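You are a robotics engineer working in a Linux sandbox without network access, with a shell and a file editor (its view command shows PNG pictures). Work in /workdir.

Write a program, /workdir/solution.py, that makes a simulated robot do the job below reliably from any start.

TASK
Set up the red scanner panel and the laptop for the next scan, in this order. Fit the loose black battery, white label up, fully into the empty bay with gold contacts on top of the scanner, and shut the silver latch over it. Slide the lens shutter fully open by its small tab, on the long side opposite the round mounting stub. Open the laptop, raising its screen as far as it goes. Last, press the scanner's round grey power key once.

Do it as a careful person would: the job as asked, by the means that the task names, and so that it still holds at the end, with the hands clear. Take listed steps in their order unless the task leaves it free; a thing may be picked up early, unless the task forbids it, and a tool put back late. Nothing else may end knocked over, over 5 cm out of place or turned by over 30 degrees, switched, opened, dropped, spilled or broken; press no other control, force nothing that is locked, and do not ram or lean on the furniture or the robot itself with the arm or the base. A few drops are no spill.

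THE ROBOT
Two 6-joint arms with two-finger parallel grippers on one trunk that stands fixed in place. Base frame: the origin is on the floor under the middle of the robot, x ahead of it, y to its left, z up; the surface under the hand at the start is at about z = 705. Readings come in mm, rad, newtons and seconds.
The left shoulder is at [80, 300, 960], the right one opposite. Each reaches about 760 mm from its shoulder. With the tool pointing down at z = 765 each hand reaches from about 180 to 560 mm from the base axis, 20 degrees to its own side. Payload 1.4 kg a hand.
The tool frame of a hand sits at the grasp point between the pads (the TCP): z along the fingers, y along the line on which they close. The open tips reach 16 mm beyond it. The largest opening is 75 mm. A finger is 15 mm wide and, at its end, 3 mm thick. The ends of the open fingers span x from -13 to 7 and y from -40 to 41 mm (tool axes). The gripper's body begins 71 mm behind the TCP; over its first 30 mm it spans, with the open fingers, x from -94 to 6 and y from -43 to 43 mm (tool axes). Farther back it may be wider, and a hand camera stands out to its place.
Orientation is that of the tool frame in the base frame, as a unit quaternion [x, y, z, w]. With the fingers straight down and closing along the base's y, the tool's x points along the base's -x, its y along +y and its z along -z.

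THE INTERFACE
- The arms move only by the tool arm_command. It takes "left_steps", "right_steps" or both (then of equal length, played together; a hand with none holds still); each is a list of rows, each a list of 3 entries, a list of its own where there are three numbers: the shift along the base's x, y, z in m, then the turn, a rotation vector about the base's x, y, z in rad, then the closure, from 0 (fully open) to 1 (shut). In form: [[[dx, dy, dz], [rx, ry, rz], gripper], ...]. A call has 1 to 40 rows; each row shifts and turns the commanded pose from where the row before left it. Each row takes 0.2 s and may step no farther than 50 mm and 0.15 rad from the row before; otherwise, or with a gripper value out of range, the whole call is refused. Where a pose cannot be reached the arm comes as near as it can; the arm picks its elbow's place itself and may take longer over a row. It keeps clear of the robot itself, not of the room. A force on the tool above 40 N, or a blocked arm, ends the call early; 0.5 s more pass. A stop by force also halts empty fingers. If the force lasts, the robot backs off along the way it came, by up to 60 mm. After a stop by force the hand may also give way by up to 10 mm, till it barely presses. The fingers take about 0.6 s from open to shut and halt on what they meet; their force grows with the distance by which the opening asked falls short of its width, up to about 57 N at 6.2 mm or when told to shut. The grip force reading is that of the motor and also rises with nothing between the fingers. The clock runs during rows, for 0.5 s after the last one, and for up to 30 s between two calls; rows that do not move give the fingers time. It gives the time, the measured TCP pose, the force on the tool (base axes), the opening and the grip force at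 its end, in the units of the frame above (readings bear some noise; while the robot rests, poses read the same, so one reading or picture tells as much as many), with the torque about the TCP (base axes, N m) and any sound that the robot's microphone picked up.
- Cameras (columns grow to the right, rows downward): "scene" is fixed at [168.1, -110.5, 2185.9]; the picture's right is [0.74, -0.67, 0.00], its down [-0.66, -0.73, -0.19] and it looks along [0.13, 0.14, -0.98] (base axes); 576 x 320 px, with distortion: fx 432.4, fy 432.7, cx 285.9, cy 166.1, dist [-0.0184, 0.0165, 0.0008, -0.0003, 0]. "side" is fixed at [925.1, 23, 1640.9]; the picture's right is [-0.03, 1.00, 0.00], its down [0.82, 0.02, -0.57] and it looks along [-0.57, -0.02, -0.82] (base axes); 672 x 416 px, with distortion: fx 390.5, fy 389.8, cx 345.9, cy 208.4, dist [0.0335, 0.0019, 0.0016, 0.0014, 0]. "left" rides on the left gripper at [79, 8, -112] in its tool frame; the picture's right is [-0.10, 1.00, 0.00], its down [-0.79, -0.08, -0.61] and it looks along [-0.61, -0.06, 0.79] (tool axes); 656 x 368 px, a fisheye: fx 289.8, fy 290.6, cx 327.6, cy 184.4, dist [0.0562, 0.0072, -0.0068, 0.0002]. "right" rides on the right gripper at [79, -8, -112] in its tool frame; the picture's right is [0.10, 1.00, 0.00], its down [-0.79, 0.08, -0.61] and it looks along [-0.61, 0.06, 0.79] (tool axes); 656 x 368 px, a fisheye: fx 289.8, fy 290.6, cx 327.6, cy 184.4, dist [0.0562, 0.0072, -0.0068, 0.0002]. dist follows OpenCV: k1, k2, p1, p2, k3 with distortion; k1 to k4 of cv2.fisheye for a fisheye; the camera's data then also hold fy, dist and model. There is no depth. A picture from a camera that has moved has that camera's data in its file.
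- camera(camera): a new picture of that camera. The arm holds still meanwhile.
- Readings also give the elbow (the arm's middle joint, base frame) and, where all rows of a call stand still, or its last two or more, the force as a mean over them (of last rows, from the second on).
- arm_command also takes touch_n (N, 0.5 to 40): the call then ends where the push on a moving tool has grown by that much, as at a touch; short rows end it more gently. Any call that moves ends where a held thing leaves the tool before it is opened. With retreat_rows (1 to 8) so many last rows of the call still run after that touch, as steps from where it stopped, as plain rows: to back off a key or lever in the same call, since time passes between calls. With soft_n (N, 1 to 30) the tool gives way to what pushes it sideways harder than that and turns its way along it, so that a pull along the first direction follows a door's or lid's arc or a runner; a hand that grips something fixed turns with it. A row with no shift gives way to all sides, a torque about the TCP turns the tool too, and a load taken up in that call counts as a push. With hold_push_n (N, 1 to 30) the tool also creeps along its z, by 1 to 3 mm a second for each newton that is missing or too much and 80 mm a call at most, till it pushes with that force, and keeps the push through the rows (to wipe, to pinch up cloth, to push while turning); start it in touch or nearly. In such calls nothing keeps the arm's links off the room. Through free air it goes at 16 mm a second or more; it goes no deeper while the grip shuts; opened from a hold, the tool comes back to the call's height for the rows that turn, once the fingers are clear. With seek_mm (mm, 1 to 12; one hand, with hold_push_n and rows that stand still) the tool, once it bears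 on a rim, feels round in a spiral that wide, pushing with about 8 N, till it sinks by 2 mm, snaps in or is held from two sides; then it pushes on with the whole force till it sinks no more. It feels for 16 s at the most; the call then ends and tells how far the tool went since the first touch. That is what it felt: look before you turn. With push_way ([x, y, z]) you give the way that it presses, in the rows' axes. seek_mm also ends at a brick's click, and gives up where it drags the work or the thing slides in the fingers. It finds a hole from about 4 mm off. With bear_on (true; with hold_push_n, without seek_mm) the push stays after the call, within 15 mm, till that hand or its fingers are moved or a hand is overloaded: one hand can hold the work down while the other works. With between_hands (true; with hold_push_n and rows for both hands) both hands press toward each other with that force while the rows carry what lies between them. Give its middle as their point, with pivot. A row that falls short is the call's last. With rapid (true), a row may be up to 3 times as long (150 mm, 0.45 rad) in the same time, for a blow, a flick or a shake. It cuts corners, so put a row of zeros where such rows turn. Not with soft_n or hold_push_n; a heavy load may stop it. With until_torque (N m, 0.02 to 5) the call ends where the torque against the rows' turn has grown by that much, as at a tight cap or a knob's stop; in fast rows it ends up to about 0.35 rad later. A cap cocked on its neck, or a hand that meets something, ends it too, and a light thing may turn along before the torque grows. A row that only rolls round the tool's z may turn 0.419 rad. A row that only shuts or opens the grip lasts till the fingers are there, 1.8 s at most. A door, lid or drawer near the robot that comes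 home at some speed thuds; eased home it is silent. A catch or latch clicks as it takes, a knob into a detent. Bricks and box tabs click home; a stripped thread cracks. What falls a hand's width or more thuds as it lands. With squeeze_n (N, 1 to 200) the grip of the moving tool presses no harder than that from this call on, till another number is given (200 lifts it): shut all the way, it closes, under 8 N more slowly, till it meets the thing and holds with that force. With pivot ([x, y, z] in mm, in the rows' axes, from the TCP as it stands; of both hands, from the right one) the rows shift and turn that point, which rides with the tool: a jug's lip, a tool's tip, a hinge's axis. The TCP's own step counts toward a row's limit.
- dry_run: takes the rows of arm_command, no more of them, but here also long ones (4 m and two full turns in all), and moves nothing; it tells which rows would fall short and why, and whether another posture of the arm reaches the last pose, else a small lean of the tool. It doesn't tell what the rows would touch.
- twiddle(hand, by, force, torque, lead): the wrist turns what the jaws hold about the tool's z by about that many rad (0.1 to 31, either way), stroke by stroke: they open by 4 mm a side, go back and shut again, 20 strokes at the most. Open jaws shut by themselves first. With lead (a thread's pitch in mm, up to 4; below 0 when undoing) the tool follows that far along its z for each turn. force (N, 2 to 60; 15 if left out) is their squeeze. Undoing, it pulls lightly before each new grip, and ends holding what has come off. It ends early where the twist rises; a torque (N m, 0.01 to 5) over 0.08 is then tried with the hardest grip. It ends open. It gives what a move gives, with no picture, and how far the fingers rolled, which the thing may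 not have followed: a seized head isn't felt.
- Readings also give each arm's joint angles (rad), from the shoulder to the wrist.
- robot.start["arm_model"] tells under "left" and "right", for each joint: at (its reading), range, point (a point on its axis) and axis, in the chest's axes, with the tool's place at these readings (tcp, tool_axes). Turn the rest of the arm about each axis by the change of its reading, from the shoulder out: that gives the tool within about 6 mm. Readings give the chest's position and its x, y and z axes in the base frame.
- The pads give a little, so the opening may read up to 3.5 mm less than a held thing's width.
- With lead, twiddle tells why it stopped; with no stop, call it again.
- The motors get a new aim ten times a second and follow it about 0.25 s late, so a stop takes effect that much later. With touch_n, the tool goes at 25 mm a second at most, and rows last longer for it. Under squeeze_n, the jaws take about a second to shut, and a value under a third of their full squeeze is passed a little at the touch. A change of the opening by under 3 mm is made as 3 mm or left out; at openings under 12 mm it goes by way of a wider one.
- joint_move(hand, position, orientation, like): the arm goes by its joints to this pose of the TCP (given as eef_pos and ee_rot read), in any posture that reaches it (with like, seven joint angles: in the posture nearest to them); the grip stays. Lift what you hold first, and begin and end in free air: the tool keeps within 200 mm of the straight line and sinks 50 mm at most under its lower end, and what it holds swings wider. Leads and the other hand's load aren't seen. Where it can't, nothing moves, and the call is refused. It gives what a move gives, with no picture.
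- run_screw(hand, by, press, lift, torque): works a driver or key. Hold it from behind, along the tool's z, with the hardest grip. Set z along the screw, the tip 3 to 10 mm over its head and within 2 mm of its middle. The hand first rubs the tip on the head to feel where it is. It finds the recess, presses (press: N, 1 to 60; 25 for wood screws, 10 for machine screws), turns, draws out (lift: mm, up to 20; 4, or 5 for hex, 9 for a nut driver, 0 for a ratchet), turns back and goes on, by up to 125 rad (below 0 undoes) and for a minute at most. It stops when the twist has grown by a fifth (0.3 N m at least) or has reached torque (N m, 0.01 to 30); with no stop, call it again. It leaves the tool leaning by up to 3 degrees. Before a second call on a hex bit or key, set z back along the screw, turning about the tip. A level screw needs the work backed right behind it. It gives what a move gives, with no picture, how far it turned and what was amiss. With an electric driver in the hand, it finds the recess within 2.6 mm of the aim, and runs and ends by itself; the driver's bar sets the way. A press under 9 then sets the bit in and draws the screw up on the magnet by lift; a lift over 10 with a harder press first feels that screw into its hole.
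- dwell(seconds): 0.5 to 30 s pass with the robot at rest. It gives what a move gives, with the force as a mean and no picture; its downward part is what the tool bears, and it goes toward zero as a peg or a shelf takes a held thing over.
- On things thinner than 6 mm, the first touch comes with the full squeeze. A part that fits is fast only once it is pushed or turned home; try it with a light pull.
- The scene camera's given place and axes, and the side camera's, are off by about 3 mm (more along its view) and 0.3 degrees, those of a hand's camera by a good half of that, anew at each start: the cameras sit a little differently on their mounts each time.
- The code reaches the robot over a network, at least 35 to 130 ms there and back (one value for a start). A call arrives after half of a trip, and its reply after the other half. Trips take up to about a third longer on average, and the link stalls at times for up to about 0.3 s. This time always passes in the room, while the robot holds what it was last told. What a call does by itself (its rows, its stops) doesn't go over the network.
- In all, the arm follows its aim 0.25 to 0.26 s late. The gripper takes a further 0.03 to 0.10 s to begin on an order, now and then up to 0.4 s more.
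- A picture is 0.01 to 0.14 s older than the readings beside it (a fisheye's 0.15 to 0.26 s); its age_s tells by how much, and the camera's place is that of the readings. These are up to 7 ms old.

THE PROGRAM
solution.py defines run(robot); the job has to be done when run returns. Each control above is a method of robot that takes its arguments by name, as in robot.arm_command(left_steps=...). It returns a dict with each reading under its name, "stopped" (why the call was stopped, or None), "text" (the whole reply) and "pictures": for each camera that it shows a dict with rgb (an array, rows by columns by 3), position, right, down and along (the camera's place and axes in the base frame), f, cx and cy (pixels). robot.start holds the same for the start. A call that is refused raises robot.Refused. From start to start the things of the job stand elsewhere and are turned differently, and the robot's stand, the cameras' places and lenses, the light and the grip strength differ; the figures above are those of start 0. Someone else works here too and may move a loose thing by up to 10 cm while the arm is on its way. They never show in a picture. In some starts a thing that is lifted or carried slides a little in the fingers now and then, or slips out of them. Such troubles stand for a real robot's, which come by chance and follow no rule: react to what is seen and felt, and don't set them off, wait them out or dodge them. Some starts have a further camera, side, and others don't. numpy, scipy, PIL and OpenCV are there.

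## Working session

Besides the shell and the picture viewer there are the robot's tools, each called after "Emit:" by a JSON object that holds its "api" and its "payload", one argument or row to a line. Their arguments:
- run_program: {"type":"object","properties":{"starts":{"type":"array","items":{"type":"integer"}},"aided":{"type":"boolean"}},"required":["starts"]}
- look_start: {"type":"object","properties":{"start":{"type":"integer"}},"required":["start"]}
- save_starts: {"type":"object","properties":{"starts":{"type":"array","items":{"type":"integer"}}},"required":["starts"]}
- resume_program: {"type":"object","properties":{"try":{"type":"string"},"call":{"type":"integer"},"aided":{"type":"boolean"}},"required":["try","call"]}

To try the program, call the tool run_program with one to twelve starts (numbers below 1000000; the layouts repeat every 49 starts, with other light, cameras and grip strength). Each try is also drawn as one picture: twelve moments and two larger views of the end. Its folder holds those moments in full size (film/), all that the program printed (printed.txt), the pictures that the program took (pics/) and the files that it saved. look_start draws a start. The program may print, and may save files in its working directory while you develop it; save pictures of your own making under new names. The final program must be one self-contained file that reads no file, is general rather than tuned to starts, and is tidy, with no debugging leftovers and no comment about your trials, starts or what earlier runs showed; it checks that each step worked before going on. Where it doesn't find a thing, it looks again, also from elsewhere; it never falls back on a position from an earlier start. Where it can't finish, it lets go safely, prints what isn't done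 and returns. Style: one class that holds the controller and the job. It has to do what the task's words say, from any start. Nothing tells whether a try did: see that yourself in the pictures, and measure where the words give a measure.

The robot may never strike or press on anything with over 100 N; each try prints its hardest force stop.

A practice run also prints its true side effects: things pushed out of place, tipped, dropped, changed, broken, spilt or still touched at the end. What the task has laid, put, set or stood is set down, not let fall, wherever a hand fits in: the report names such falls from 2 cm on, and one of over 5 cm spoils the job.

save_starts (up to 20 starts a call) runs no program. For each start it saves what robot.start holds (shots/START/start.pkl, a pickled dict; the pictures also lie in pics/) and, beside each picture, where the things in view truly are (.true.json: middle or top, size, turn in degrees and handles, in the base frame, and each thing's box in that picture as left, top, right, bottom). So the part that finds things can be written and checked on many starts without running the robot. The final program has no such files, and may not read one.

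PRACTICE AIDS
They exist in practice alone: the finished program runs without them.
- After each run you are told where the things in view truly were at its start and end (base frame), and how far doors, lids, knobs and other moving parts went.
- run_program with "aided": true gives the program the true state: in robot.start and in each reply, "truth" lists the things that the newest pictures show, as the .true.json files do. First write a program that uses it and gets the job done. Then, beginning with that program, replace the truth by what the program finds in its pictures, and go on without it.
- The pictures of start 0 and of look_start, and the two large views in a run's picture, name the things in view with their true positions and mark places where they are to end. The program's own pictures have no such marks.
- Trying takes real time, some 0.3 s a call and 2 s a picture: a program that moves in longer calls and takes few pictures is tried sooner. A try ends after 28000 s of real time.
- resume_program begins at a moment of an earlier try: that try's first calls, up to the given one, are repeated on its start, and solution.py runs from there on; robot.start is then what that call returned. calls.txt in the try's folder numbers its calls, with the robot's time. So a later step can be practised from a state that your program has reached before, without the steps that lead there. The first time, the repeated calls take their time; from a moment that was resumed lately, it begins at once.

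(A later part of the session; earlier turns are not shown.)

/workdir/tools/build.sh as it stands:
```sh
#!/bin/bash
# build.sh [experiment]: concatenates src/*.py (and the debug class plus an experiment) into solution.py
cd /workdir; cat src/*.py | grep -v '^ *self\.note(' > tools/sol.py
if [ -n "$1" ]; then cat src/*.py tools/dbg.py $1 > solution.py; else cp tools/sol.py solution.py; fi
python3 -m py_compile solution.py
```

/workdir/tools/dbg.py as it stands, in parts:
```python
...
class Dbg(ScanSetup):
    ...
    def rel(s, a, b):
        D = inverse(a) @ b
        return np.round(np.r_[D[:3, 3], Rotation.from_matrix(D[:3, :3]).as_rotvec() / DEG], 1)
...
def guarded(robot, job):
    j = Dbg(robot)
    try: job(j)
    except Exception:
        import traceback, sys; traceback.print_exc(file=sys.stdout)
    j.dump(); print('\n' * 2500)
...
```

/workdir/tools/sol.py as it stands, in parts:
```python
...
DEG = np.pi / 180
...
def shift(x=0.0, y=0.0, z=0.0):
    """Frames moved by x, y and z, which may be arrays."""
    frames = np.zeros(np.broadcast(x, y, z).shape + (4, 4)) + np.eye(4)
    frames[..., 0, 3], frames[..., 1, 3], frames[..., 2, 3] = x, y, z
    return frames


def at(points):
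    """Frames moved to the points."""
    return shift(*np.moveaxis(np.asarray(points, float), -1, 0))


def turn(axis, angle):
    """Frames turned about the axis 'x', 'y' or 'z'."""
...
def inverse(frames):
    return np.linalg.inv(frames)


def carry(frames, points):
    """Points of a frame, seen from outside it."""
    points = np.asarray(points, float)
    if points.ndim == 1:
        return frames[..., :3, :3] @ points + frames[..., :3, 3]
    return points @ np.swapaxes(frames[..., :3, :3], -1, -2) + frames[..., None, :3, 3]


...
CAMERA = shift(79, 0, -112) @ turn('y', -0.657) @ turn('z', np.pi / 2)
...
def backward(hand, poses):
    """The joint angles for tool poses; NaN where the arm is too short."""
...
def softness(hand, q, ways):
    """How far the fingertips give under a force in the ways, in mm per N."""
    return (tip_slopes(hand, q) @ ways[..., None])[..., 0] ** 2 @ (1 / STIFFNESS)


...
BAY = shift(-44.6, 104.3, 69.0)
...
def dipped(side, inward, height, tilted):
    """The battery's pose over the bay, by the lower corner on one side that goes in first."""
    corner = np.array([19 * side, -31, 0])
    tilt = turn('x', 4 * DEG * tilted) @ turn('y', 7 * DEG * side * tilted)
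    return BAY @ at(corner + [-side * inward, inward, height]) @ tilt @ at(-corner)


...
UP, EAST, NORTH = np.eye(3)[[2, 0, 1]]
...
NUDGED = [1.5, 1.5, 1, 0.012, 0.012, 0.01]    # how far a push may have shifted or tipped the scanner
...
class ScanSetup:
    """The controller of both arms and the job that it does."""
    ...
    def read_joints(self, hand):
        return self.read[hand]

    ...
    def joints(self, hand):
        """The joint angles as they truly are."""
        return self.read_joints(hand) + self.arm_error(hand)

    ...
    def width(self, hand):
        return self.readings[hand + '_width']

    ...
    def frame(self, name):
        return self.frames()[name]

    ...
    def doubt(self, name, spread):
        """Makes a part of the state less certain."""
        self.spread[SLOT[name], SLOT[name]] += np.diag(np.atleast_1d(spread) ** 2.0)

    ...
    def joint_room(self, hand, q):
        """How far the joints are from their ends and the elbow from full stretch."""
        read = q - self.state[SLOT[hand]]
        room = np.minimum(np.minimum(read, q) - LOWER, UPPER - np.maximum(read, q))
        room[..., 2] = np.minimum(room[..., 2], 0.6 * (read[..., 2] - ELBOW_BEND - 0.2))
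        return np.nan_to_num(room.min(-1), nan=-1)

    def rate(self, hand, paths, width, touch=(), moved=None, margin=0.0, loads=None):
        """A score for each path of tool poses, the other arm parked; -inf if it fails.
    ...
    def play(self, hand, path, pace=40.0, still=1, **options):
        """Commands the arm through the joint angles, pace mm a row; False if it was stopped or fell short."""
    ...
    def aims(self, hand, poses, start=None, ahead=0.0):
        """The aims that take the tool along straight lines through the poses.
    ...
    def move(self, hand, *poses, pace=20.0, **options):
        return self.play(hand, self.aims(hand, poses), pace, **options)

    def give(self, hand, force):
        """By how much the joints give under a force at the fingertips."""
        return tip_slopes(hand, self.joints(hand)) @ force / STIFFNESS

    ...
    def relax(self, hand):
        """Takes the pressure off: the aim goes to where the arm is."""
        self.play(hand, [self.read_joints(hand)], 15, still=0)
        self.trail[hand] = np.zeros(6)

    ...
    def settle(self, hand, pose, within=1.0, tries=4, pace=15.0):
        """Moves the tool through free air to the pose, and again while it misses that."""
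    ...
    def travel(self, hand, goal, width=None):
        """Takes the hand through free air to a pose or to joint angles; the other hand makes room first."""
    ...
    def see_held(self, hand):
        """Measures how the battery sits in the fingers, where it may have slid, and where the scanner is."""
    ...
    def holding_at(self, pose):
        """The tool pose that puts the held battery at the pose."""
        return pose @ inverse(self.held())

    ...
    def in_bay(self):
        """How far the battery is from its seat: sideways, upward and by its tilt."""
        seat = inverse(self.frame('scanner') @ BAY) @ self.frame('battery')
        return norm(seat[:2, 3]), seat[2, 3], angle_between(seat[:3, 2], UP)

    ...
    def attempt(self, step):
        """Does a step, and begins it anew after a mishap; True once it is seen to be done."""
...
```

View /workdir/v/a.png

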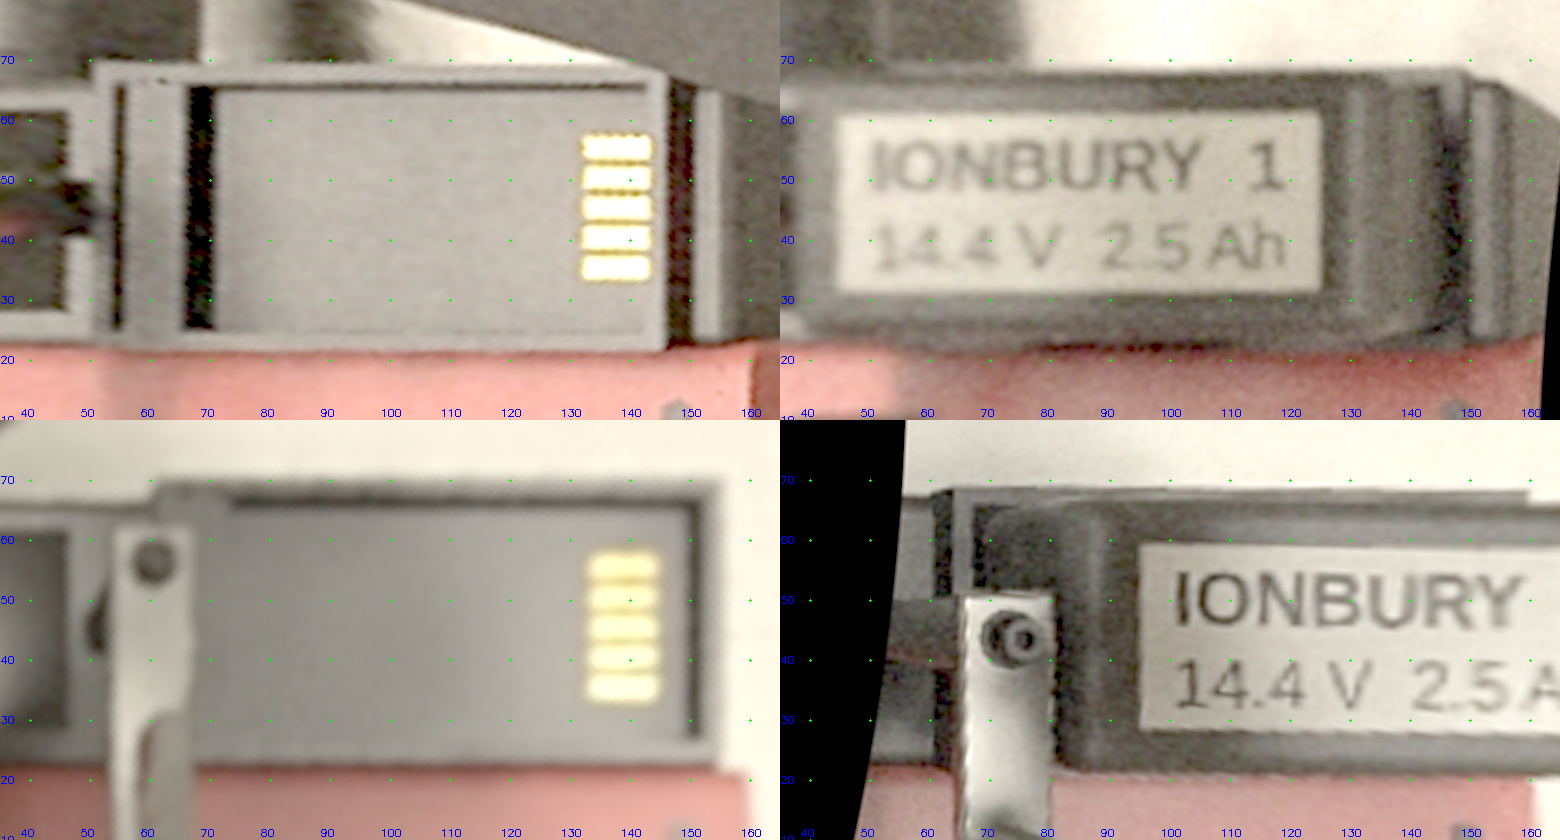

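```bash
cd /workdir && cat > exp/e25.py <<'E'
def run(robot): guarded(robot, job)
def dip2(side, inward, along, height, tilted):
    corner = np.array([19 * side, 42, 0])
    tilt = turn('x', -4 * DEG * tilted) @ turn('y', 7 * DEG * side * tilted)
    return BAY @ at(corner + [-side * inward, -along, height]) @ tilt @ at(-corner)
class Over(Exception): pass
def trials(j, hand):
    rng = np.random.default_rng(1); R = {}
    off = np.eye(4)
    tool = lambda *d: j.holding_at(j.frame('scanner') @ off @ dipped(*d))
    tool2 = lambda *d: j.holding_at(j.frame('scanner') @ off @ dip2(*d))
    j.travel(hand, shift(z=45) @ tool(1, 5, 0, 0)); j.see_held(hand)
    paths = np.array([[tool2(side, 4, 0, 12, 1), tool2(side, 0, 0, 5, 1)] for side in (1, -1)])
    scores = np.maximum(j.rate(hand, paths, j.width(hand), ('rim', 'strip', 'post', 'bar')), j.joint_room(hand, backward(hand, paths)).min(1) - 9)
    side = (1, -1)[scores.argmax()]
    S = j.frame('scanner')[:3, :3]
    print('side', side, scores.round(1), 'eye', carry(inverse(j.frame('scanner')), carry(j.tool(hand), CAMERA[:3, 3])).round(), 'soft', softness(hand, j.joints(hand), S.T).round(1))
    pos = lambda: ' '.join('%.1f' % v for v in j.rel(j.frame('scanner') @ BAY, j.frame('battery'))[:5])
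    try:
      for r in range(5):
        off = shift(*rng.normal(0, 1.0, 3) * (r > 0))
        for name in ('force', 'pos', 'old')[:3 if r < 3 else 2]:
            if name == 'old':
                j.settle(hand, tool(side, 4, 15, 1), 2, 2); ScanSetup.see_held(j, hand)
                j.settle(hand, tool(side, 4, 11, 1), 1.5, 3)
                j.heard, sag = '', j.aim[hand] - j.read_joints(hand)
                j.settle(hand, tool(side, 4, 1.5, 1), 2.5, 2, pace=6); a = b = pos()
                j.move(hand, tool(side, -8, 2, 1), tool(side, -6, -2, 0), tool(side, 0, -8, 0), pace=6)
            else:
                j.settle(hand, tool2(side, 4, -3, 15, 1), 2, 2); j.see_held(hand)
                j.settle(hand, tool2(side, 4, 3.5, 11, 1), 1.5, 3)
                j.heard, sag = '', j.aim[hand] - j.read_joints(hand)
                j.settle(hand, tool2(side, 4, 3.5, 1.5, 1), 2.5, 2, pace=6); a = b = pos()
                if name == 'pos':
                    j.move(hand, tool2(side, -9, -8, 2, 1), tool2(side, -7, -6, -2, 0), tool2(side, 0, 0, -8, 0), pace=6)
                else:
                    push, start = j.give(hand, S @ [4.5 * side, 4.5, 0]), None
                    for k, (dip, share) in enumerate((((-2, -2, 2, 1), 1), ((-1, -1, -2, 0), -0.3), ((0, 0, -8, 0), -0.7))):
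                        goal = tool2(side, *dip)
                        j.play(hand, j.aims(hand, [goal], start, share * push), 6, still=0); start = goal
                        if k == 0: b = pos()
            c = pos()
            for force in (8, 8):
                if 'snap' not in j.heard and j.in_bay()[1] < 5: j.play(hand, [j.aim[hand] + j.give(hand, -force * UP)], 8)
            ok = 'snap' in j.heard
            j.relax(hand); j.doubt('scanner', NUDGED)
            if not ok or r == 0: j.see_held(hand)
            R[name] = R.get(name, '') + ('.' if ok else 'X')
            print('T', name, off[:3, 3].round(1), 'OK' if ok else '--', '[%s] [%s] [%s] [%s]' % (a, b, c, pos()))
            j.play(hand, [j.read_joints(hand) + sag], 10, still=0)
            for _ in range(3):
                j.move(hand, shift(z=14) @ j.tool(hand), pace=8)
                if j.in_bay()[1] > 8: break
            j.doubt('scanner', NUDGED); j.doubt('battery', [0.2, 1, 1, 0.03, 0.01, 0.01])
    finally:
        for k, v in R.items(): print('SUM', k, v)
    raise Over
def job(j):
    j.insert = lambda hand: trials(j, hand)
    j.attempt(j.survey)
    try: j.attempt(j.fit_battery)
    except Over: pass
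E
tools/build.sh exp/e25.py
```

```text
(no output)
```

Emit:
{"api": "run_program", "payload": {
  "starts": [407,436,333,265,255,302,375,415],
  "aided": true
}}

```text
start 407: the program crashed; ended at 0 s after 1 calls; force stops 0; side effects: none; picture: runs/058_start407/film.png
truly, at the start (base frame, mm): red scanner panel middle [286.0, -70.0, 755.0], turned -21.0 degrees; battery latch middle [294.0, -16.0, 811.0], turned to 90.0 degrees (shut 0.0, open 90.0); lens shutter middle [399.0, -127.0, 742.0], slid to 0.0 (shut 0.0, open 34.0); laptop lid middle [737.0, 140.0, 815.0], turned to 30.0 degrees (shut 0.0, open 110.0); scanner power key middle [206.0, -170.0, 775.0], slid to -0.0 (shut 0.0, open 2.0); battery pack middle [300.0, 200.0, 720.0], turned -90.0 degrees; scanner scan key middle [220.0, -132.0, 775.0], slid to -0.0 (shut 0.0, open 2.0); laptop space key middle [698.0, 196.0, 738.0], slid to -0.0 (shut 0.0, open 2.0); laptop middle [714.0, 168.0, 725.0], turned -87.0 degrees; laptop escape key middle [788.0, 316.0, 738.0], slid to -0.0 (shut 0.0, open 2.0); laptop cord middle [616.0, 431.0, 540.0]; laptop enter key middle [742.0, 60.0, 738.0], slid to -0.0 (shut 0.0, open 2.0)
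truly, at the end (base frame, mm): red scanner panel middle [286.0, -70.0, 755.0], turned -21.0 degrees; battery latch middle [294.0, -16.0, 811.0], turned to 90.0 degrees (shut 0.0, open 90.0); lens shutter middle [399.0, -127.0, 742.0], slid to 0.0 (shut 0.0, open 34.0); laptop lid middle [737.0, 140.0, 815.0], turned to 30.0 degrees (shut 0.0, open 110.0); scanner power key middle [206.0, -170.0, 775.0], slid to -0.0 (shut 0.0, open 2.0); battery pack middle [300.0, 200.0, 720.0], turned -90.0 degrees; scanner scan key middle [220.0, -132.0, 775.0], slid to -0.0 (shut 0.0, open 2.0); laptop space key middle [698.0, 196.0, 738.0], slid to -0.0 (shut 0.0, open 2.0); laptop middle [714.0, 168.0, 725.0], turned -87.0 degrees; laptop escape key middle [788.0, 316.0, 738.0], slid to -0.0 (shut 0.0, open 2.0); laptop cord middle [616.0, 431.0, 540.0]; laptop enter key middle [742.0, 60.0, 738.0], slid to -0.0 (shut 0.0, open 2.0)
truly, parts that move: battery latch turns from 0 (shut) to 90 (open) degrees: 90 at the start, 90 to 90 on the way, 90 at the end; lens shutter slides from 0 (shut) to 34 (open) mm: 0 at the start, 0 to 0 on the way, 0 at the end; laptop lid turns from 0 (shut) to 110 (open) degrees: 30 at the start, 30 to 30 on the way, 30 at the end; scanner power key slides from 0 (shut) to 2 (open) mm: -0 at the start, -0 to -0 on the way, -0 at the end; scanner scan key slides from 0 (shut) to 2 (open) mm: -0 at the start, -0 to -0 on the way, -0 at the end; laptop space key slides from 0 (shut) to 2 (open) mm: -0 at the start, -0 to -0 on the way, -0 at the end; laptop escape key slides from 0 (shut) to 2 (open) mm: -0 at the start, -0 to -0 on the way, -0 at the end; laptop enter key slides from 0 (shut) to 2 (open) mm: -0 at the start, -0 to -0 on the way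, -0 at the end
  see -1 left ('left',) 0.95 53 True
Traceback (most recent call last):
  File "solution.py", line 2048, in guarded
    try: job(j)
         ~~~^^^
  File "solution.py", line 2122, in job
    j.attempt(j.survey)
    ~~~~~~~~~^^^^^^^^^^
  File "solution.py", line 1952, in attempt
    return step()
  File "solution.py", line 1200, in survey
    self.look(hand)
    ~~~~~~~~~^^^^^^
  File "solution.py", line 2000, in look
    s.views.append(dict(pic={k: x for k, x in v.items() if k not in ('planes', 'free')}, **s.snapshot()))
                                                                                           ~~~~~~~~~~^^
  File "solution.py", line 2005, in snapshot
    return pickle.loads(pickle.dumps(d))
                        ~~~~~~~~~~~~^^^
AttributeError: Can't get local object 'job.<locals>.<lambda>'
Traceback (most recent call last):
  File "solution.py", line 2063, in run
    def run(robot): guarded(robot, job)
                    ~~~~~~~^^^^^^^^^^^^
  File "solution.py", line 2051, in guarded
    j.dump(); print('\n' * 2500)
    ~~~~~~^^
  File "solution.py", line 2027, in dump
    s.views.append(dict(pic=None, **s.snapshot())); pickle.dump(s.views, open('views.pkl', 'wb')); pickle.dump(s.T, open('calls.pkl', 'wb'))
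                                    ~~~~~~~~~~^^
  File "solution.py", line 2005, in snapshot
    return pickle.loads(pickle.dumps(d))
                        ~~~~~~~~~~~~^^^
AttributeError: Can't get local object 'job.<locals>.<lambda>'

start 436: the program crashed; ended at 0 s after 1 calls; force stops 0; side effects: none; picture: runs/058_start436/film.png
truly, at the start (base frame, mm): red scanner panel middle [325.0, -85.0, 755.0], turned -24.0 degrees; battery latch middle [335.0, -32.0, 811.0], turned to 90.0 degrees (shut 0.0, open 90.0); lens shutter middle [435.0, -148.0, 742.0], slid to 0.0 (shut 0.0, open 34.0); laptop lid middle [737.0, 90.0, 815.0], turned to 30.0 degrees (shut 0.0, open 110.0); scanner power key middle [240.0, -181.0, 775.0], slid to -0.0 (shut 0.0, open 2.0); scanner scan key middle [256.0, -145.0, 775.0], slid to -0.0 (shut 0.0, open 2.0); battery pack middle [300.0, 150.0, 720.0], turned -90.0 degrees; laptop space key middle [698.0, 146.0, 738.0], slid to -0.0 (shut 0.0, open 2.0); laptop middle [714.0, 118.0, 725.0], turned -87.0 degrees; laptop cord middle [616.0, 381.0, 540.0]; laptop escape key middle [788.0, 266.0, 738.0], slid to -0.0 (shut 0.0, open 2.0)
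truly, at the end (base frame, mm): red scanner panel middle [325.0, -85.0, 755.0], turned -24.0 degrees; battery latch middle [335.0, -32.0, 811.0], turned to 90.0 degrees (shut 0.0, open 90.0); lens shutter middle [435.0, -148.0, 742.0], slid to 0.0 (shut 0.0, open 34.0); laptop lid middle [737.0, 90.0, 815.0], turned to 30.0 degrees (shut 0.0, open 110.0); scanner power key middle [240.0, -181.0, 775.0], slid to -0.0 (shut 0.0, open 2.0); scanner scan key middle [256.0, -145.0, 775.0], slid to -0.0 (shut 0.0, open 2.0); battery pack middle [300.0, 150.0, 720.0], turned -90.0 degrees; laptop space key middle [698.0, 146.0, 738.0], slid to -0.0 (shut 0.0, open 2.0); laptop middle [714.0, 118.0, 725.0], turned -87.0 degrees; laptop cord middle [616.0, 381.0, 540.0]; laptop escape key middle [788.0, 266.0, 738.0], slid to -0.0 (shut 0.0, open 2.0)
truly, parts that move: battery latch turns from 0 (shut) to 90 (open) degrees: 90 at the start, 90 to 90 on the way, 90 at the end; lens shutter slides from 0 (shut) to 34 (open) mm: 0 at the start, 0 to 0 on the way, 0 at the end; laptop lid turns from 0 (shut) to 110 (open) degrees: 30 at the start, 30 to 30 on the way, 30 at the end; scanner power key slides from 0 (shut) to 2 (open) mm: -0 at the start, -0 to -0 on the way, -0 at the end; scanner scan key slides from 0 (shut) to 2 (open) mm: -0 at the start, -0 to -0 on the way, -0 at the end; laptop space key slides from 0 (shut) to 2 (open) mm: -0 at the start, -0 to -0 on the way, -0 at the end; laptop escape key slides from 0 (shut) to 2 (open) mm: -0 at the start, -0 to -0 on the way, -0 at the end
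  see -1 left ('left',) 0.88 49 True
Traceback (most recent call last):
  File "solution.py", line 2048, in guarded
    try: job(j)
         ~~~^^^
  File "solution.py", line 2122, in job
    j.attempt(j.survey)
    ~~~~~~~~~^^^^^^^^^^
  File "solution.py", line 1952, in attempt
    return step()
  File "solution.py", line 1200, in survey
    self.look(hand)
    ~~~~~~~~~^^^^^^
  File "solution.py", line 2000, in look
    s.views.append(dict(pic={k: x for k, x in v.items() if k not in ('planes', 'free')}, **s.snapshot()))
                                                                                           ~~~~~~~~~~^^
  File "solution.py", line 2005, in snapshot
    return pickle.loads(pickle.dumps(d))
                        ~~~~~~~~~~~~^^^
AttributeError: Can't get local object 'job.<locals>.<lambda>'
Traceback (most recent call last):
  File "solution.py", line 2063, in run
    def run(robot): guarded(robot, job)
                    ~~~~~~~^^^^^^^^^^^^
  File "solution.py", line 2051, in guarded
    j.dump(); print('\n' * 2500)
    ~~~~~~^^
  File "solution.py", line 2027, in dump
    s.views.append(dict(pic=None, **s.snapshot())); pickle.dump(s.views, open('views.pkl', 'wb')); pickle.dump(s.T, open('calls.pkl', 'wb'))
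                                    ~~~~~~~~~~^^
  File "solution.py", line 2005, in snapshot
    return pickle.loads(pickle.dumps(d))
                        ~~~~~~~~~~~~^^^
AttributeError: Can't get local object 'job.<locals>.<lambda>'

start 333: the program crashed; ended at 0 s after 1 calls; force stops 0; side effects: none; picture: runs/058_start333/film.png
truly, at the start (base frame, mm): red scanner panel middle [462.0, 59.0, 755.0], turned 103.0 degrees; battery latch middle [413.0, 36.0, 811.0], turned to 90.0 degrees (shut 0.0, open 90.0); lens shutter middle [447.0, 184.0, 742.0], slid to 0.0 (shut 0.0, open 34.0); laptop lid middle [563.0, 549.0, 815.0], turned to 30.0 degrees (shut 0.0, open 110.0); scanner power key middle [590.0, 47.0, 775.0], slid to -0.0 (shut 0.0, open 2.0); battery pack middle [212.0, 283.0, 720.0], turned -45.0 degrees; laptop space key middle [497.0, 561.0, 738.0], slid to -0.0 (shut 0.0, open 2.0); laptop middle [527.0, 553.0, 725.0], turned -42.0 degrees; scanner scan key middle [551.0, 38.0, 775.0], slid to -0.0 (shut 0.0, open 2.0); laptop enter key middle [624.0, 496.0, 738.0], slid to -0.0 (shut 0.0, open 2.0); laptop escape key middle [475.0, 710.0, 738.0], slid to -0.0 (shut 0.0, open 2.0)
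truly, at the end (base frame, mm): red scanner panel middle [462.0, 59.0, 755.0], turned 103.0 degrees; battery latch middle [413.0, 36.0, 811.0], turned to 90.0 degrees (shut 0.0, open 90.0); lens shutter middle [447.0, 184.0, 742.0], slid to 0.0 (shut 0.0, open 34.0); laptop lid middle [563.0, 549.0, 815.0], turned to 30.0 degrees (shut 0.0, open 110.0); scanner power key middle [590.0, 47.0, 775.0], slid to -0.0 (shut 0.0, open 2.0); battery pack middle [212.0, 283.0, 720.0], turned -45.0 degrees; laptop space key middle [497.0, 561.0, 738.0], slid to -0.0 (shut 0.0, open 2.0); laptop middle [527.0, 553.0, 725.0], turned -42.0 degrees; scanner scan key middle [551.0, 38.0, 775.0], slid to -0.0 (shut 0.0, open 2.0); laptop enter key middle [624.0, 496.0, 738.0], slid to -0.0 (shut 0.0, open 2.0); laptop escape key middle [475.0, 710.0, 738.0], slid to -0.0 (shut 0.0, open 2.0)
truly, parts that move: battery latch turns from 0 (shut) to 90 (open) degrees: 90 at the start, 90 to 90 on the way, 90 at the end; lens shutter slides from 0 (shut) to 34 (open) mm: 0 at the start, 0 to 0 on the way, 0 at the end; laptop lid turns from 0 (shut) to 110 (open) degrees: 30 at the start, 30 to 30 on the way, 30 at the end; scanner power key slides from 0 (shut) to 2 (open) mm: -0 at the start, -0 to -0 on the way, -0 at the end; laptop space key slides from 0 (shut) to 2 (open) mm: -0 at the start, -0 to -0 on the way, -0 at the end; scanner scan key slides from 0 (shut) to 2 (open) mm: -0 at the start, -0 to -0 on the way, -0 at the end; laptop enter key slides from 0 (shut) to 2 (open) mm: -0 at the start, -0 to -0 on the way, -0 at the end; laptop escape key slides from 0 (shut) to 2 (open) mm: -0 at the start, -0 to -0 on the way, -0 at the end
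  see -1 left ('left',) 0.68 38 False
Traceback (most recent call last):
  File "solution.py", line 2048, in guarded
    try: job(j)
         ~~~^^^
  File "solution.py", line 2122, in job
    j.attempt(j.survey)
    ~~~~~~~~~^^^^^^^^^^
  File "solution.py", line 1952, in attempt
    return step()
  File "solution.py", line 1200, in survey
    self.look(hand)
    ~~~~~~~~~^^^^^^
  File "solution.py", line 2000, in look
    s.views.append(dict(pic={k: x for k, x in v.items() if k not in ('planes', 'free')}, **s.snapshot()))
                                                                                           ~~~~~~~~~~^^
  File "solution.py", line 2005, in snapshot
    return pickle.loads(pickle.dumps(d))
                        ~~~~~~~~~~~~^^^
AttributeError: Can't get local object 'job.<locals>.<lambda>'
Traceback (most recent call last):
  File "solution.py", line 2063, in run
    def run(robot): guarded(robot, job)
                    ~~~~~~~^^^^^^^^^^^^
  File "solution.py", line 2051, in guarded
    j.dump(); print('\n' * 2500)
    ~~~~~~^^
  File "solution.py", line 2027, in dump
    s.views.append(dict(pic=None, **s.snapshot())); pickle.dump(s.views, open('views.pkl', 'wb')); pickle.dump(s.T, open('calls.pkl', 'wb'))
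                                    ~~~~~~~~~~^^
  File "solution.py", line 2005, in snapshot
    return pickle.loads(pickle.dumps(d))
                        ~~~~~~~~~~~~^^^
AttributeError: Can't get local object 'job.<locals>.<lambda>'

start 265: the program crashed; ended at 0 s after 1 calls; force stops 0; side effects: none; picture: runs/058_start265/film.png
truly, at the start (base frame, mm): red scanner panel middle [371.0, -200.0, 755.0], turned 157.0 degrees; battery latch middle [361.0, -253.0, 811.0], turned to 90.0 degrees (shut 0.0, open 90.0); lens shutter middle [261.0, -138.0, 742.0], slid to 0.0 (shut 0.0, open 34.0); laptop lid middle [737.0, 140.0, 815.0], turned to 30.0 degrees (shut 0.0, open 110.0); scanner power key middle [456.0, -103.0, 775.0], slid to -0.0 (shut 0.0, open 2.0); scanner scan key middle [440.0, -140.0, 775.0], slid to -0.0 (shut 0.0, open 2.0); battery pack middle [300.0, 200.0, 720.0], turned -90.0 degrees; laptop space key middle [698.0, 196.0, 738.0], slid to -0.0 (shut 0.0, open 2.0); laptop middle [714.0, 168.0, 725.0], turned -87.0 degrees; laptop escape key middle [788.0, 316.0, 738.0], slid to -0.0 (shut 0.0, open 2.0); laptop cord middle [616.0, 431.0, 540.0]; laptop plug middle [660.0, 402.0, 550.0], turned 180.0 degrees; laptop enter key middle [742.0, 60.0, 738.0], slid to -0.0 (shut 0.0, open 2.0)
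truly, at the end (base frame, mm): red scanner panel middle [371.0, -200.0, 755.0], turned 157.0 degrees; battery latch middle [361.0, -253.0, 811.0], turned to 90.0 degrees (shut 0.0, open 90.0); lens shutter middle [261.0, -138.0, 742.0], slid to 0.0 (shut 0.0, open 34.0); laptop lid middle [737.0, 140.0, 815.0], turned to 30.0 degrees (shut 0.0, open 110.0); scanner power key middle [456.0, -103.0, 775.0], slid to -0.0 (shut 0.0, open 2.0); scanner scan key middle [440.0, -140.0, 775.0], slid to -0.0 (shut 0.0, open 2.0); battery pack middle [300.0, 200.0, 720.0], turned -90.0 degrees; laptop space key middle [698.0, 196.0, 738.0], slid to -0.0 (shut 0.0, open 2.0); laptop middle [714.0, 168.0, 725.0], turned -87.0 degrees; laptop escape key middle [788.0, 316.0, 738.0], slid to -0.0 (shut 0.0, open 2.0); laptop cord middle [616.0, 431.0, 540.0]; laptop plug middle [660.0, 402.0, 550.0], turned 180.0 degrees; laptop enter key middle [742.0, 60.0, 738.0], slid to -0.0 (shut 0.0, open 2.0)
truly, parts that move: battery latch turns from 0 (shut) to 90 (open) degrees: 90 at the start, 90 to 90 on the way, 90 at the end; lens shutter slides from 0 (shut) to 34 (open) mm: 0 at the start, 0 to 0 on the way, 0 at the end; laptop lid turns from 0 (shut) to 110 (open) degrees: 30 at the start, 30 to 30 on the way, 30 at the end; scanner power key slides from 0 (shut) to 2 (open) mm: -0 at the start, -0 to -0 on the way, -0 at the end; scanner scan key slides from 0 (shut) to 2 (open) mm: -0 at the start, -0 to -0 on the way, -0 at the end; laptop space key slides from 0 (shut) to 2 (open) mm: -0 at the start, -0 to -0 on the way, -0 at the end; laptop escape key slides from 0 (shut) to 2 (open) mm: -0 at the start, -0 to -0 on the way, -0 at the end; laptop enter key slides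 from 0 (shut) to 2 (open) mm: -0 at the start, -0 to -0 on the way, -0 at the end
  see -1 left ('left',) 0.93 52 True
Traceback (most recent call last):
  File "solution.py", line 2048, in guarded
    try: job(j)
         ~~~^^^
  File "solution.py", line 2122, in job
    j.attempt(j.survey)
    ~~~~~~~~~^^^^^^^^^^
  File "solution.py", line 1952, in attempt
    return step()
  File "solution.py", line 1200, in survey
    self.look(hand)
    ~~~~~~~~~^^^^^^
  File "solution.py", line 2000, in look
    s.views.append(dict(pic={k: x for k, x in v.items() if k not in ('planes', 'free')}, **s.snapshot()))
                                                                                           ~~~~~~~~~~^^
  File "solution.py", line 2005, in snapshot
    return pickle.loads(pickle.dumps(d))
                        ~~~~~~~~~~~~^^^
AttributeError: Can't get local object 'job.<locals>.<lambda>'
Traceback (most recent call last):
  File "solution.py", line 2063, in run
    def run(robot): guarded(robot, job)
                    ~~~~~~~^^^^^^^^^^^^
  File "solution.py", line 2051, in guarded
    j.dump(); print('\n' * 2500)
    ~~~~~~^^
  File "solution.py", line 2027, in dump
    s.views.append(dict(pic=None, **s.snapshot())); pickle.dump(s.views, open('views.pkl', 'wb')); pickle.dump(s.T, open('calls.pkl', 'wb'))
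                                    ~~~~~~~~~~^^
  File "solution.py", line 2005, in snapshot
    return pickle.loads(pickle.dumps(d))
                        ~~~~~~~~~~~~^^^
AttributeError: Can't get local object 'job.<locals>.<lambda>'

start 255: the program crashed; ended at 0 s after 1 calls; force stops 0; side effects: none; picture: runs/058_start255/film.png
truly, at the start (base frame, mm): red scanner panel middle [375.0, 6.0, 755.0], turned 0.0 degrees; battery latch middle [363.0, 59.0, 811.0], turned to 90.0 degrees (shut 0.0, open 90.0); lens shutter middle [500.0, -7.0, 742.0], slid to 0.0 (shut 0.0, open 34.0); laptop lid middle [737.0, 140.0, 815.0], turned to 30.0 degrees (shut 0.0, open 110.0); scanner power key middle [335.0, -116.0, 775.0], slid to -0.0 (shut 0.0, open 2.0); battery pack middle [300.0, 200.0, 720.0], turned -90.0 degrees; scanner scan key middle [335.0, -76.0, 775.0], slid to -0.0 (shut 0.0, open 2.0); laptop space key middle [698.0, 196.0, 738.0], slid to -0.0 (shut 0.0, open 2.0); laptop middle [714.0, 168.0, 725.0], turned -87.0 degrees; laptop cord middle [616.0, 431.0, 540.0]; laptop enter key middle [742.0, 60.0, 738.0], slid to -0.0 (shut 0.0, open 2.0)
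truly, at the end (base frame, mm): red scanner panel middle [375.0, 6.0, 755.0], turned 0.0 degrees; battery latch middle [363.0, 59.0, 811.0], turned to 90.0 degrees (shut 0.0, open 90.0); lens shutter middle [500.0, -7.0, 742.0], slid to 0.0 (shut 0.0, open 34.0); laptop lid middle [737.0, 140.0, 815.0], turned to 30.0 degrees (shut 0.0, open 110.0); scanner power key middle [335.0, -116.0, 775.0], slid to -0.0 (shut 0.0, open 2.0); battery pack middle [300.0, 200.0, 720.0], turned -90.0 degrees; scanner scan key middle [335.0, -76.0, 775.0], slid to -0.0 (shut 0.0, open 2.0); laptop space key middle [698.0, 196.0, 738.0], slid to -0.0 (shut 0.0, open 2.0); laptop middle [714.0, 168.0, 725.0], turned -87.0 degrees; laptop cord middle [616.0, 431.0, 540.0]; laptop enter key middle [742.0, 60.0, 738.0], slid to -0.0 (shut 0.0, open 2.0)
truly, parts that move: battery latch turns from 0 (shut) to 90 (open) degrees: 90 at the start, 90 to 90 on the way, 90 at the end; lens shutter slides from 0 (shut) to 34 (open) mm: 0 at the start, 0 to 0 on the way, 0 at the end; laptop lid turns from 0 (shut) to 110 (open) degrees: 30 at the start, 30 to 30 on the way, 30 at the end; scanner power key slides from 0 (shut) to 2 (open) mm: -0 at the start, -0 to -0 on the way, -0 at the end; scanner scan key slides from 0 (shut) to 2 (open) mm: -0 at the start, -0 to -0 on the way, -0 at the end; laptop space key slides from 0 (shut) to 2 (open) mm: -0 at the start, -0 to -0 on the way, -0 at the end; laptop enter key slides from 0 (shut) to 2 (open) mm: -0 at the start, -0 to -0 on the way, -0 at the end
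  see -1 left ('left',) 0.93 52 True
Traceback (most recent call last):
  File "solution.py", line 2048, in guarded
    try: job(j)
         ~~~^^^
  File "solution.py", line 2122, in job
    j.attempt(j.survey)
    ~~~~~~~~~^^^^^^^^^^
  File "solution.py", line 1952, in attempt
    return step()
  File "solution.py", line 1200, in survey
    self.look(hand)
    ~~~~~~~~~^^^^^^
  File "solution.py", line 2000, in look
    s.views.append(dict(pic={k: x for k, x in v.items() if k not in ('planes', 'free')}, **s.snapshot()))
                                                                                           ~~~~~~~~~~^^
  File "solution.py", line 2005, in snapshot
    return pickle.loads(pickle.dumps(d))
                        ~~~~~~~~~~~~^^^
AttributeError: Can't get local object 'job.<locals>.<lambda>'
Traceback (most recent call last):
  File "solution.py", line 2063, in run
    def run(robot): guarded(robot, job)
                    ~~~~~~~^^^^^^^^^^^^
  File "solution.py", line 2051, in guarded
    j.dump(); print('\n' * 2500)
    ~~~~~~^^
  File "solution.py", line 2027, in dump
    s.views.append(dict(pic=None, **s.snapshot())); pickle.dump(s.views, open('views.pkl', 'wb')); pickle.dump(s.T, open('calls.pkl', 'wb'))
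                                    ~~~~~~~~~~^^
  File "solution.py", line 2005, in snapshot
    return pickle.loads(pickle.dumps(d))
                        ~~~~~~~~~~~~^^^
AttributeError: Can't get local object 'job.<locals>.<lambda>'

start 302: the program crashed; ended at 0 s after 1 calls; force stops 0; side effects: none; picture: runs/058_start302/film.png
truly, at the start (base frame, mm): red scanner panel middle [630.0, -183.0, 755.0], turned 77.0 degrees; battery latch middle [576.0, -183.0, 811.0], turned to 90.0 degrees (shut 0.0, open 90.0); lens shutter middle [670.0, -63.0, 742.0], slid to 0.0 (shut 0.0, open 34.0); laptop lid middle [410.0, 287.0, 815.0], turned to 30.0 degrees (shut 0.0, open 110.0); scanner power key middle [740.0, -248.0, 775.0], slid to -0.0 (shut 0.0, open 2.0); laptop space key middle [354.0, 248.0, 738.0], slid to -0.0 (shut 0.0, open 2.0); laptop middle [382.0, 264.0, 725.0], turned 3.0 degrees; laptop enter key middle [490.0, 292.0, 738.0], slid to -0.0 (shut 0.0, open 2.0); battery pack middle [350.0, -150.0, 720.0], turned 0.0 degrees; laptop power key middle [584.0, 384.0, 738.0], slid to -0.0 (shut 0.0, open 2.0); keyboard enter key middle [481.0, 575.0, 807.0], slid to -0.0 (shut 0.0, open 2.0); keyboard middle [407.0, 588.0, 798.0], turned 0.0 degrees; scanner scan key middle [701.0, -239.0, 775.0], slid to -0.0 (shut 0.0, open 2.0); computer mouse middle [651.0, 563.0, 802.0], turned 8.0 degrees; monitor middle [461.0, 769.0, 1022.0], turned -10.0 degrees; mouse cord middle [640.0, 667.0, 788.0]
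truly, at the end (base frame, mm): red scanner panel middle [630.0, -183.0, 755.0], turned 77.0 degrees; battery latch middle [576.0, -183.0, 811.0], turned to 90.0 degrees (shut 0.0, open 90.0); lens shutter middle [670.0, -63.0, 742.0], slid to 0.0 (shut 0.0, open 34.0); laptop lid middle [410.0, 287.0, 815.0], turned to 30.0 degrees (shut 0.0, open 110.0); scanner power key middle [740.0, -248.0, 775.0], slid to -0.0 (shut 0.0, open 2.0); laptop space key middle [354.0, 248.0, 738.0], slid to -0.0 (shut 0.0, open 2.0); laptop middle [382.0, 264.0, 725.0], turned 3.0 degrees; laptop enter key middle [490.0, 292.0, 738.0], slid to -0.0 (shut 0.0, open 2.0); battery pack middle [350.0, -150.0, 720.0], turned 0.0 degrees; laptop power key middle [584.0, 384.0, 738.0], slid to -0.0 (shut 0.0, open 2.0); keyboard enter key middle [481.0, 575.0, 807.0], slid to -0.0 (shut 0.0, open 2.0); keyboard middle [407.0, 588.0, 798.0], turned 0.0 degrees; scanner scan key middle [701.0, -239.0, 775.0], slid to -0.0 (shut 0.0, open 2.0); computer mouse middle [651.0, 563.0, 802.0], turned 8.0 degrees; monitor middle [461.0, 769.0, 1022.0], turned -10.0 degrees; mouse cord middle [640.0, 667.0, 788.0]
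truly, parts that move: battery latch turns from 0 (shut) to 90 (open) degrees: 90 at the start, 90 to 90 on the way, 90 at the end; lens shutter slides from 0 (shut) to 34 (open) mm: 0 at the start, 0 to 0 on the way, 0 at the end; laptop lid turns from 0 (shut) to 110 (open) degrees: 30 at the start, 30 to 30 on the way, 30 at the end; scanner power key slides from 0 (shut) to 2 (open) mm: -0 at the start, -0 to -0 on the way, -0 at the end; laptop space key slides from 0 (shut) to 2 (open) mm: -0 at the start, -0 to -0 on the way, -0 at the end; laptop enter key slides from 0 (shut) to 2 (open) mm: -0 at the start, -0 to -0 on the way, -0 at the end; laptop power key slides from 0 (shut) to 2 (open) mm: -0 at the start, -0 to -0 on the way, -0 at the end; keyboard enter key slides from 0 (shut) to 2 (open) mm: -0 at the start, -0 to -0 on the way, -0 at the end
  see -1 left ('left',) 0.95 53 True
Traceback (most recent call last):
  File "solution.py", line 2048, in guarded
    try: job(j)
         ~~~^^^
  File "solution.py", line 2122, in job
    j.attempt(j.survey)
    ~~~~~~~~~^^^^^^^^^^
  File "solution.py", line 1952, in attempt
    return step()
  File "solution.py", line 1200, in survey
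    self.look(hand)
    ~~~~~~~~~^^^^^^
  File "solution.py", line 2000, in look
    s.views.append(dict(pic={k: x for k, x in v.items() if k not in ('planes', 'free')}, **s.snapshot()))
                                                                                           ~~~~~~~~~~^^
  File "solution.py", line 2005, in snapshot
    return pickle.loads(pickle.dumps(d))
                        ~~~~~~~~~~~~^^^
AttributeError: Can't get local object 'job.<locals>.<lambda>'
Traceback (most recent call last):
  File "solution.py", line 2063, in run
    def run(robot): guarded(robot, job)
                    ~~~~~~~^^^^^^^^^^^^
  File "solution.py", line 2051, in guarded
    j.dump(); print('\n' * 2500)
    ~~~~~~^^
  File "solution.py", line 2027, in dump
    s.views.append(dict(pic=None, **s.snapshot())); pickle.dump(s.views, open('views.pkl', 'wb')); pickle.dump(s.T, open('calls.pkl', 'wb'))
                                    ~~~~~~~~~~^^
  File "solution.py", line 2005, in snapshot
    return pickle.loads(pickle.dumps(d))
                        ~~~~~~~~~~~~^^^
AttributeError: Can't get local object 'job.<locals>.<lambda>'

start 375: the program crashed; ended at 0 s after 1 calls; force stops 0; side effects: none; picture: runs/058_start375/film.png
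truly, at the start (base frame, mm): red scanner panel middle [436.0, 154.0, 755.0], turned -150.0 degrees; battery latch middle [473.0, 115.0, 811.0], turned to 90.0 degrees (shut 0.0, open 90.0); lens shutter middle [321.0, 102.0, 742.0], slid to 0.0 (shut 0.0, open 34.0); laptop lid middle [563.0, 620.0, 815.0], turned to 30.0 degrees (shut 0.0, open 110.0); scanner power key middle [409.0, 279.0, 775.0], slid to -0.0 (shut 0.0, open 2.0); scanner scan key middle [429.0, 245.0, 775.0], slid to -0.0 (shut 0.0, open 2.0); battery pack middle [212.0, 354.0, 720.0], turned -45.0 degrees; laptop space key middle [497.0, 632.0, 738.0], slid to -0.0 (shut 0.0, open 2.0); laptop middle [527.0, 624.0, 725.0], turned -42.0 degrees; laptop enter key middle [624.0, 567.0, 738.0], slid to -0.0 (shut 0.0, open 2.0)
truly, at the end (base frame, mm): red scanner panel middle [436.0, 154.0, 755.0], turned -150.0 degrees; battery latch middle [473.0, 115.0, 811.0], turned to 90.0 degrees (shut 0.0, open 90.0); lens shutter middle [321.0, 102.0, 742.0], slid to 0.0 (shut 0.0, open 34.0); laptop lid middle [563.0, 620.0, 815.0], turned to 30.0 degrees (shut 0.0, open 110.0); scanner power key middle [409.0, 279.0, 775.0], slid to -0.0 (shut 0.0, open 2.0); scanner scan key middle [429.0, 245.0, 775.0], slid to -0.0 (shut 0.0, open 2.0); battery pack middle [212.0, 354.0, 720.0], turned -45.0 degrees; laptop space key middle [497.0, 632.0, 738.0], slid to -0.0 (shut 0.0, open 2.0); laptop middle [527.0, 624.0, 725.0], turned -42.0 degrees; laptop enter key middle [624.0, 567.0, 738.0], slid to -0.0 (shut 0.0, open 2.0)
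truly, parts that move: battery latch turns from 0 (shut) to 90 (open) degrees: 90 at the start, 90 to 90 on the way, 90 at the end; lens shutter slides from 0 (shut) to 34 (open) mm: 0 at the start, 0 to 0 on the way, 0 at the end; laptop lid turns from 0 (shut) to 110 (open) degrees: 30 at the start, 30 to 30 on the way, 30 at the end; scanner power key slides from 0 (shut) to 2 (open) mm: -0 at the start, -0 to -0 on the way, -0 at the end; scanner scan key slides from 0 (shut) to 2 (open) mm: -0 at the start, -0 to -0 on the way, -0 at the end; laptop space key slides from 0 (shut) to 2 (open) mm: -0 at the start, -0 to -0 on the way, -0 at the end; laptop enter key slides from 0 (shut) to 2 (open) mm: -0 at the start, -0 to -0 on the way, -0 at the end
  see -1 left ('left',) 0.73 41 False
Traceback (most recent call last):
  File "solution.py", line 2048, in guarded
    try: job(j)
         ~~~^^^
  File "solution.py", line 2122, in job
    j.attempt(j.survey)
    ~~~~~~~~~^^^^^^^^^^
  File "solution.py", line 1952, in attempt
    return step()
  File "solution.py", line 1200, in survey
    self.look(hand)
    ~~~~~~~~~^^^^^^
  File "solution.py", line 2000, in look
    s.views.append(dict(pic={k: x for k, x in v.items() if k not in ('planes', 'free')}, **s.snapshot()))
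                                                                                           ~~~~~~~~~~^^
  File "solution.py", line 2005, in snapshot
    return pickle.loads(pickle.dumps(d))
                        ~~~~~~~~~~~~^^^
AttributeError: Can't get local object 'job.<locals>.<lambda>'
Traceback (most recent call last):
  File "solution.py", line 2063, in run
    def run(robot): guarded(robot, job)
                    ~~~~~~~^^^^^^^^^^^^
  File "solution.py", line 2051, in guarded
    j.dump(); print('\n' * 2500)
    ~~~~~~^^
  File "solution.py", line 2027, in dump
    s.views.append(dict(pic=None, **s.snapshot())); pickle.dump(s.views, open('views.pkl', 'wb')); pickle.dump(s.T, open('calls.pkl', 'wb'))
                                    ~~~~~~~~~~^^
  File "solution.py", line 2005, in snapshot
    return pickle.loads(pickle.dumps(d))
                        ~~~~~~~~~~~~^^^
AttributeError: Can't get local object 'job.<locals>.<lambda>'

start 415: the program crashed; ended at 0 s after 1 calls; force stops 0; side effects: none; picture: runs/058_start415/film.png
truly, at the start (base frame, mm): red scanner panel middle [328.0, -100.0, 755.0], turned -34.0 degrees; battery latch middle [347.0, -49.0, 811.0], turned to 90.0 degrees (shut 0.0, open 90.0); lens shutter middle [426.0, -180.0, 742.0], slid to 0.0 (shut 0.0, open 34.0); laptop lid middle [737.0, 140.0, 815.0], turned to 30.0 degrees (shut 0.0, open 110.0); scanner power key middle [228.0, -179.0, 775.0], slid to -0.0 (shut 0.0, open 2.0); battery pack middle [300.0, 200.0, 720.0], turned -90.0 degrees; scanner scan key middle [250.0, -146.0, 775.0], slid to -0.0 (shut 0.0, open 2.0); laptop space key middle [698.0, 196.0, 738.0], slid to -0.0 (shut 0.0, open 2.0); laptop middle [714.0, 168.0, 725.0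], turned -87.0 degrees; laptop cord middle [616.0, 431.0, 540.0]
truly, at the end (base frame, mm): red scanner panel middle [328.0, -100.0, 755.0], turned -34.0 degrees; battery latch middle [347.0, -49.0, 811.0], turned to 90.0 degrees (shut 0.0, open 90.0); lens shutter middle [426.0, -180.0, 742.0], slid to 0.0 (shut 0.0, open 34.0); laptop lid middle [737.0, 140.0, 815.0], turned to 30.0 degrees (shut 0.0, open 110.0); scanner power key middle [228.0, -179.0, 775.0], slid to -0.0 (shut 0.0, open 2.0); battery pack middle [300.0, 200.0, 720.0], turned -90.0 degrees; scanner scan key middle [250.0, -146.0, 775.0], slid to -0.0 (shut 0.0, open 2.0); laptop space key middle [698.0, 196.0, 738.0], slid to -0.0 (shut 0.0, open 2.0); laptop middle [714.0, 168.0, 725.0], turned -87.0 degrees; laptop cord middle [616.0, 431.0, 540.0]
truly, parts that move: battery latch turns from 0 (shut) to 90 (open) degrees: 90 at the start, 90 to 90 on the way, 90 at the end; lens shutter slides from 0 (shut) to 34 (open) mm: 0 at the start, 0 to 0 on the way, 0 at the end; laptop lid turns from 0 (shut) to 110 (open) degrees: 30 at the start, 30 to 30 on the way, 30 at the end; scanner power key slides from 0 (shut) to 2 (open) mm: -0 at the start, -0 to -0 on the way, -0 at the end; scanner scan key slides from 0 (shut) to 2 (open) mm: -0 at the start, -0 to -0 on the way, -0 at the end; laptop space key slides from 0 (shut) to 2 (open) mm: -0 at the start, -0 to -0 on the way, -0 at the end
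  see -1 left ('left',) 0.96 54 True
Traceback (most recent call last):
  File "solution.py", line 2048, in guarded
    try: job(j)
         ~~~^^^
  File "solution.py", line 2122, in job
    j.attempt(j.survey)
    ~~~~~~~~~^^^^^^^^^^
  File "solution.py", line 1952, in attempt
    return step()
  File "solution.py", line 1200, in survey
    self.look(hand)
    ~~~~~~~~~^^^^^^
  File "solution.py", line 2000, in look
    s.views.append(dict(pic={k: x for k, x in v.items() if k not in ('planes', 'free')}, **s.snapshot()))
                                                                                           ~~~~~~~~~~^^
  File "solution.py", line 2005, in snapshot
    return pickle.loads(pickle.dumps(d))
                        ~~~~~~~~~~~~^^^
AttributeError: Can't get local object 'job.<locals>.<lambda>'
Traceback (most recent call last):
  File "solution.py", line 2063, in run
    def run(robot): guarded(robot, job)
                    ~~~~~~~^^^^^^^^^^^^
  File "solution.py", line 2051, in guarded
    j.dump(); print('\n' * 2500)
    ~~~~~~^^
  File "solution.py", line 2027, in dump
    s.views.append(dict(pic=None, **s.snapshot())); pickle.dump(s.views, open('views.pkl', 'wb')); pickle.dump(s.T, open('calls.pkl', 'wb'))
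                                    ~~~~~~~~~~^^
  File "solution.py", line 2005, in snapshot
    return pickle.loads(pickle.dumps(d))
                        ~~~~~~~~~~~~^^^
AttributeError: Can't get local object 'job.<locals>.<lambda>'
```

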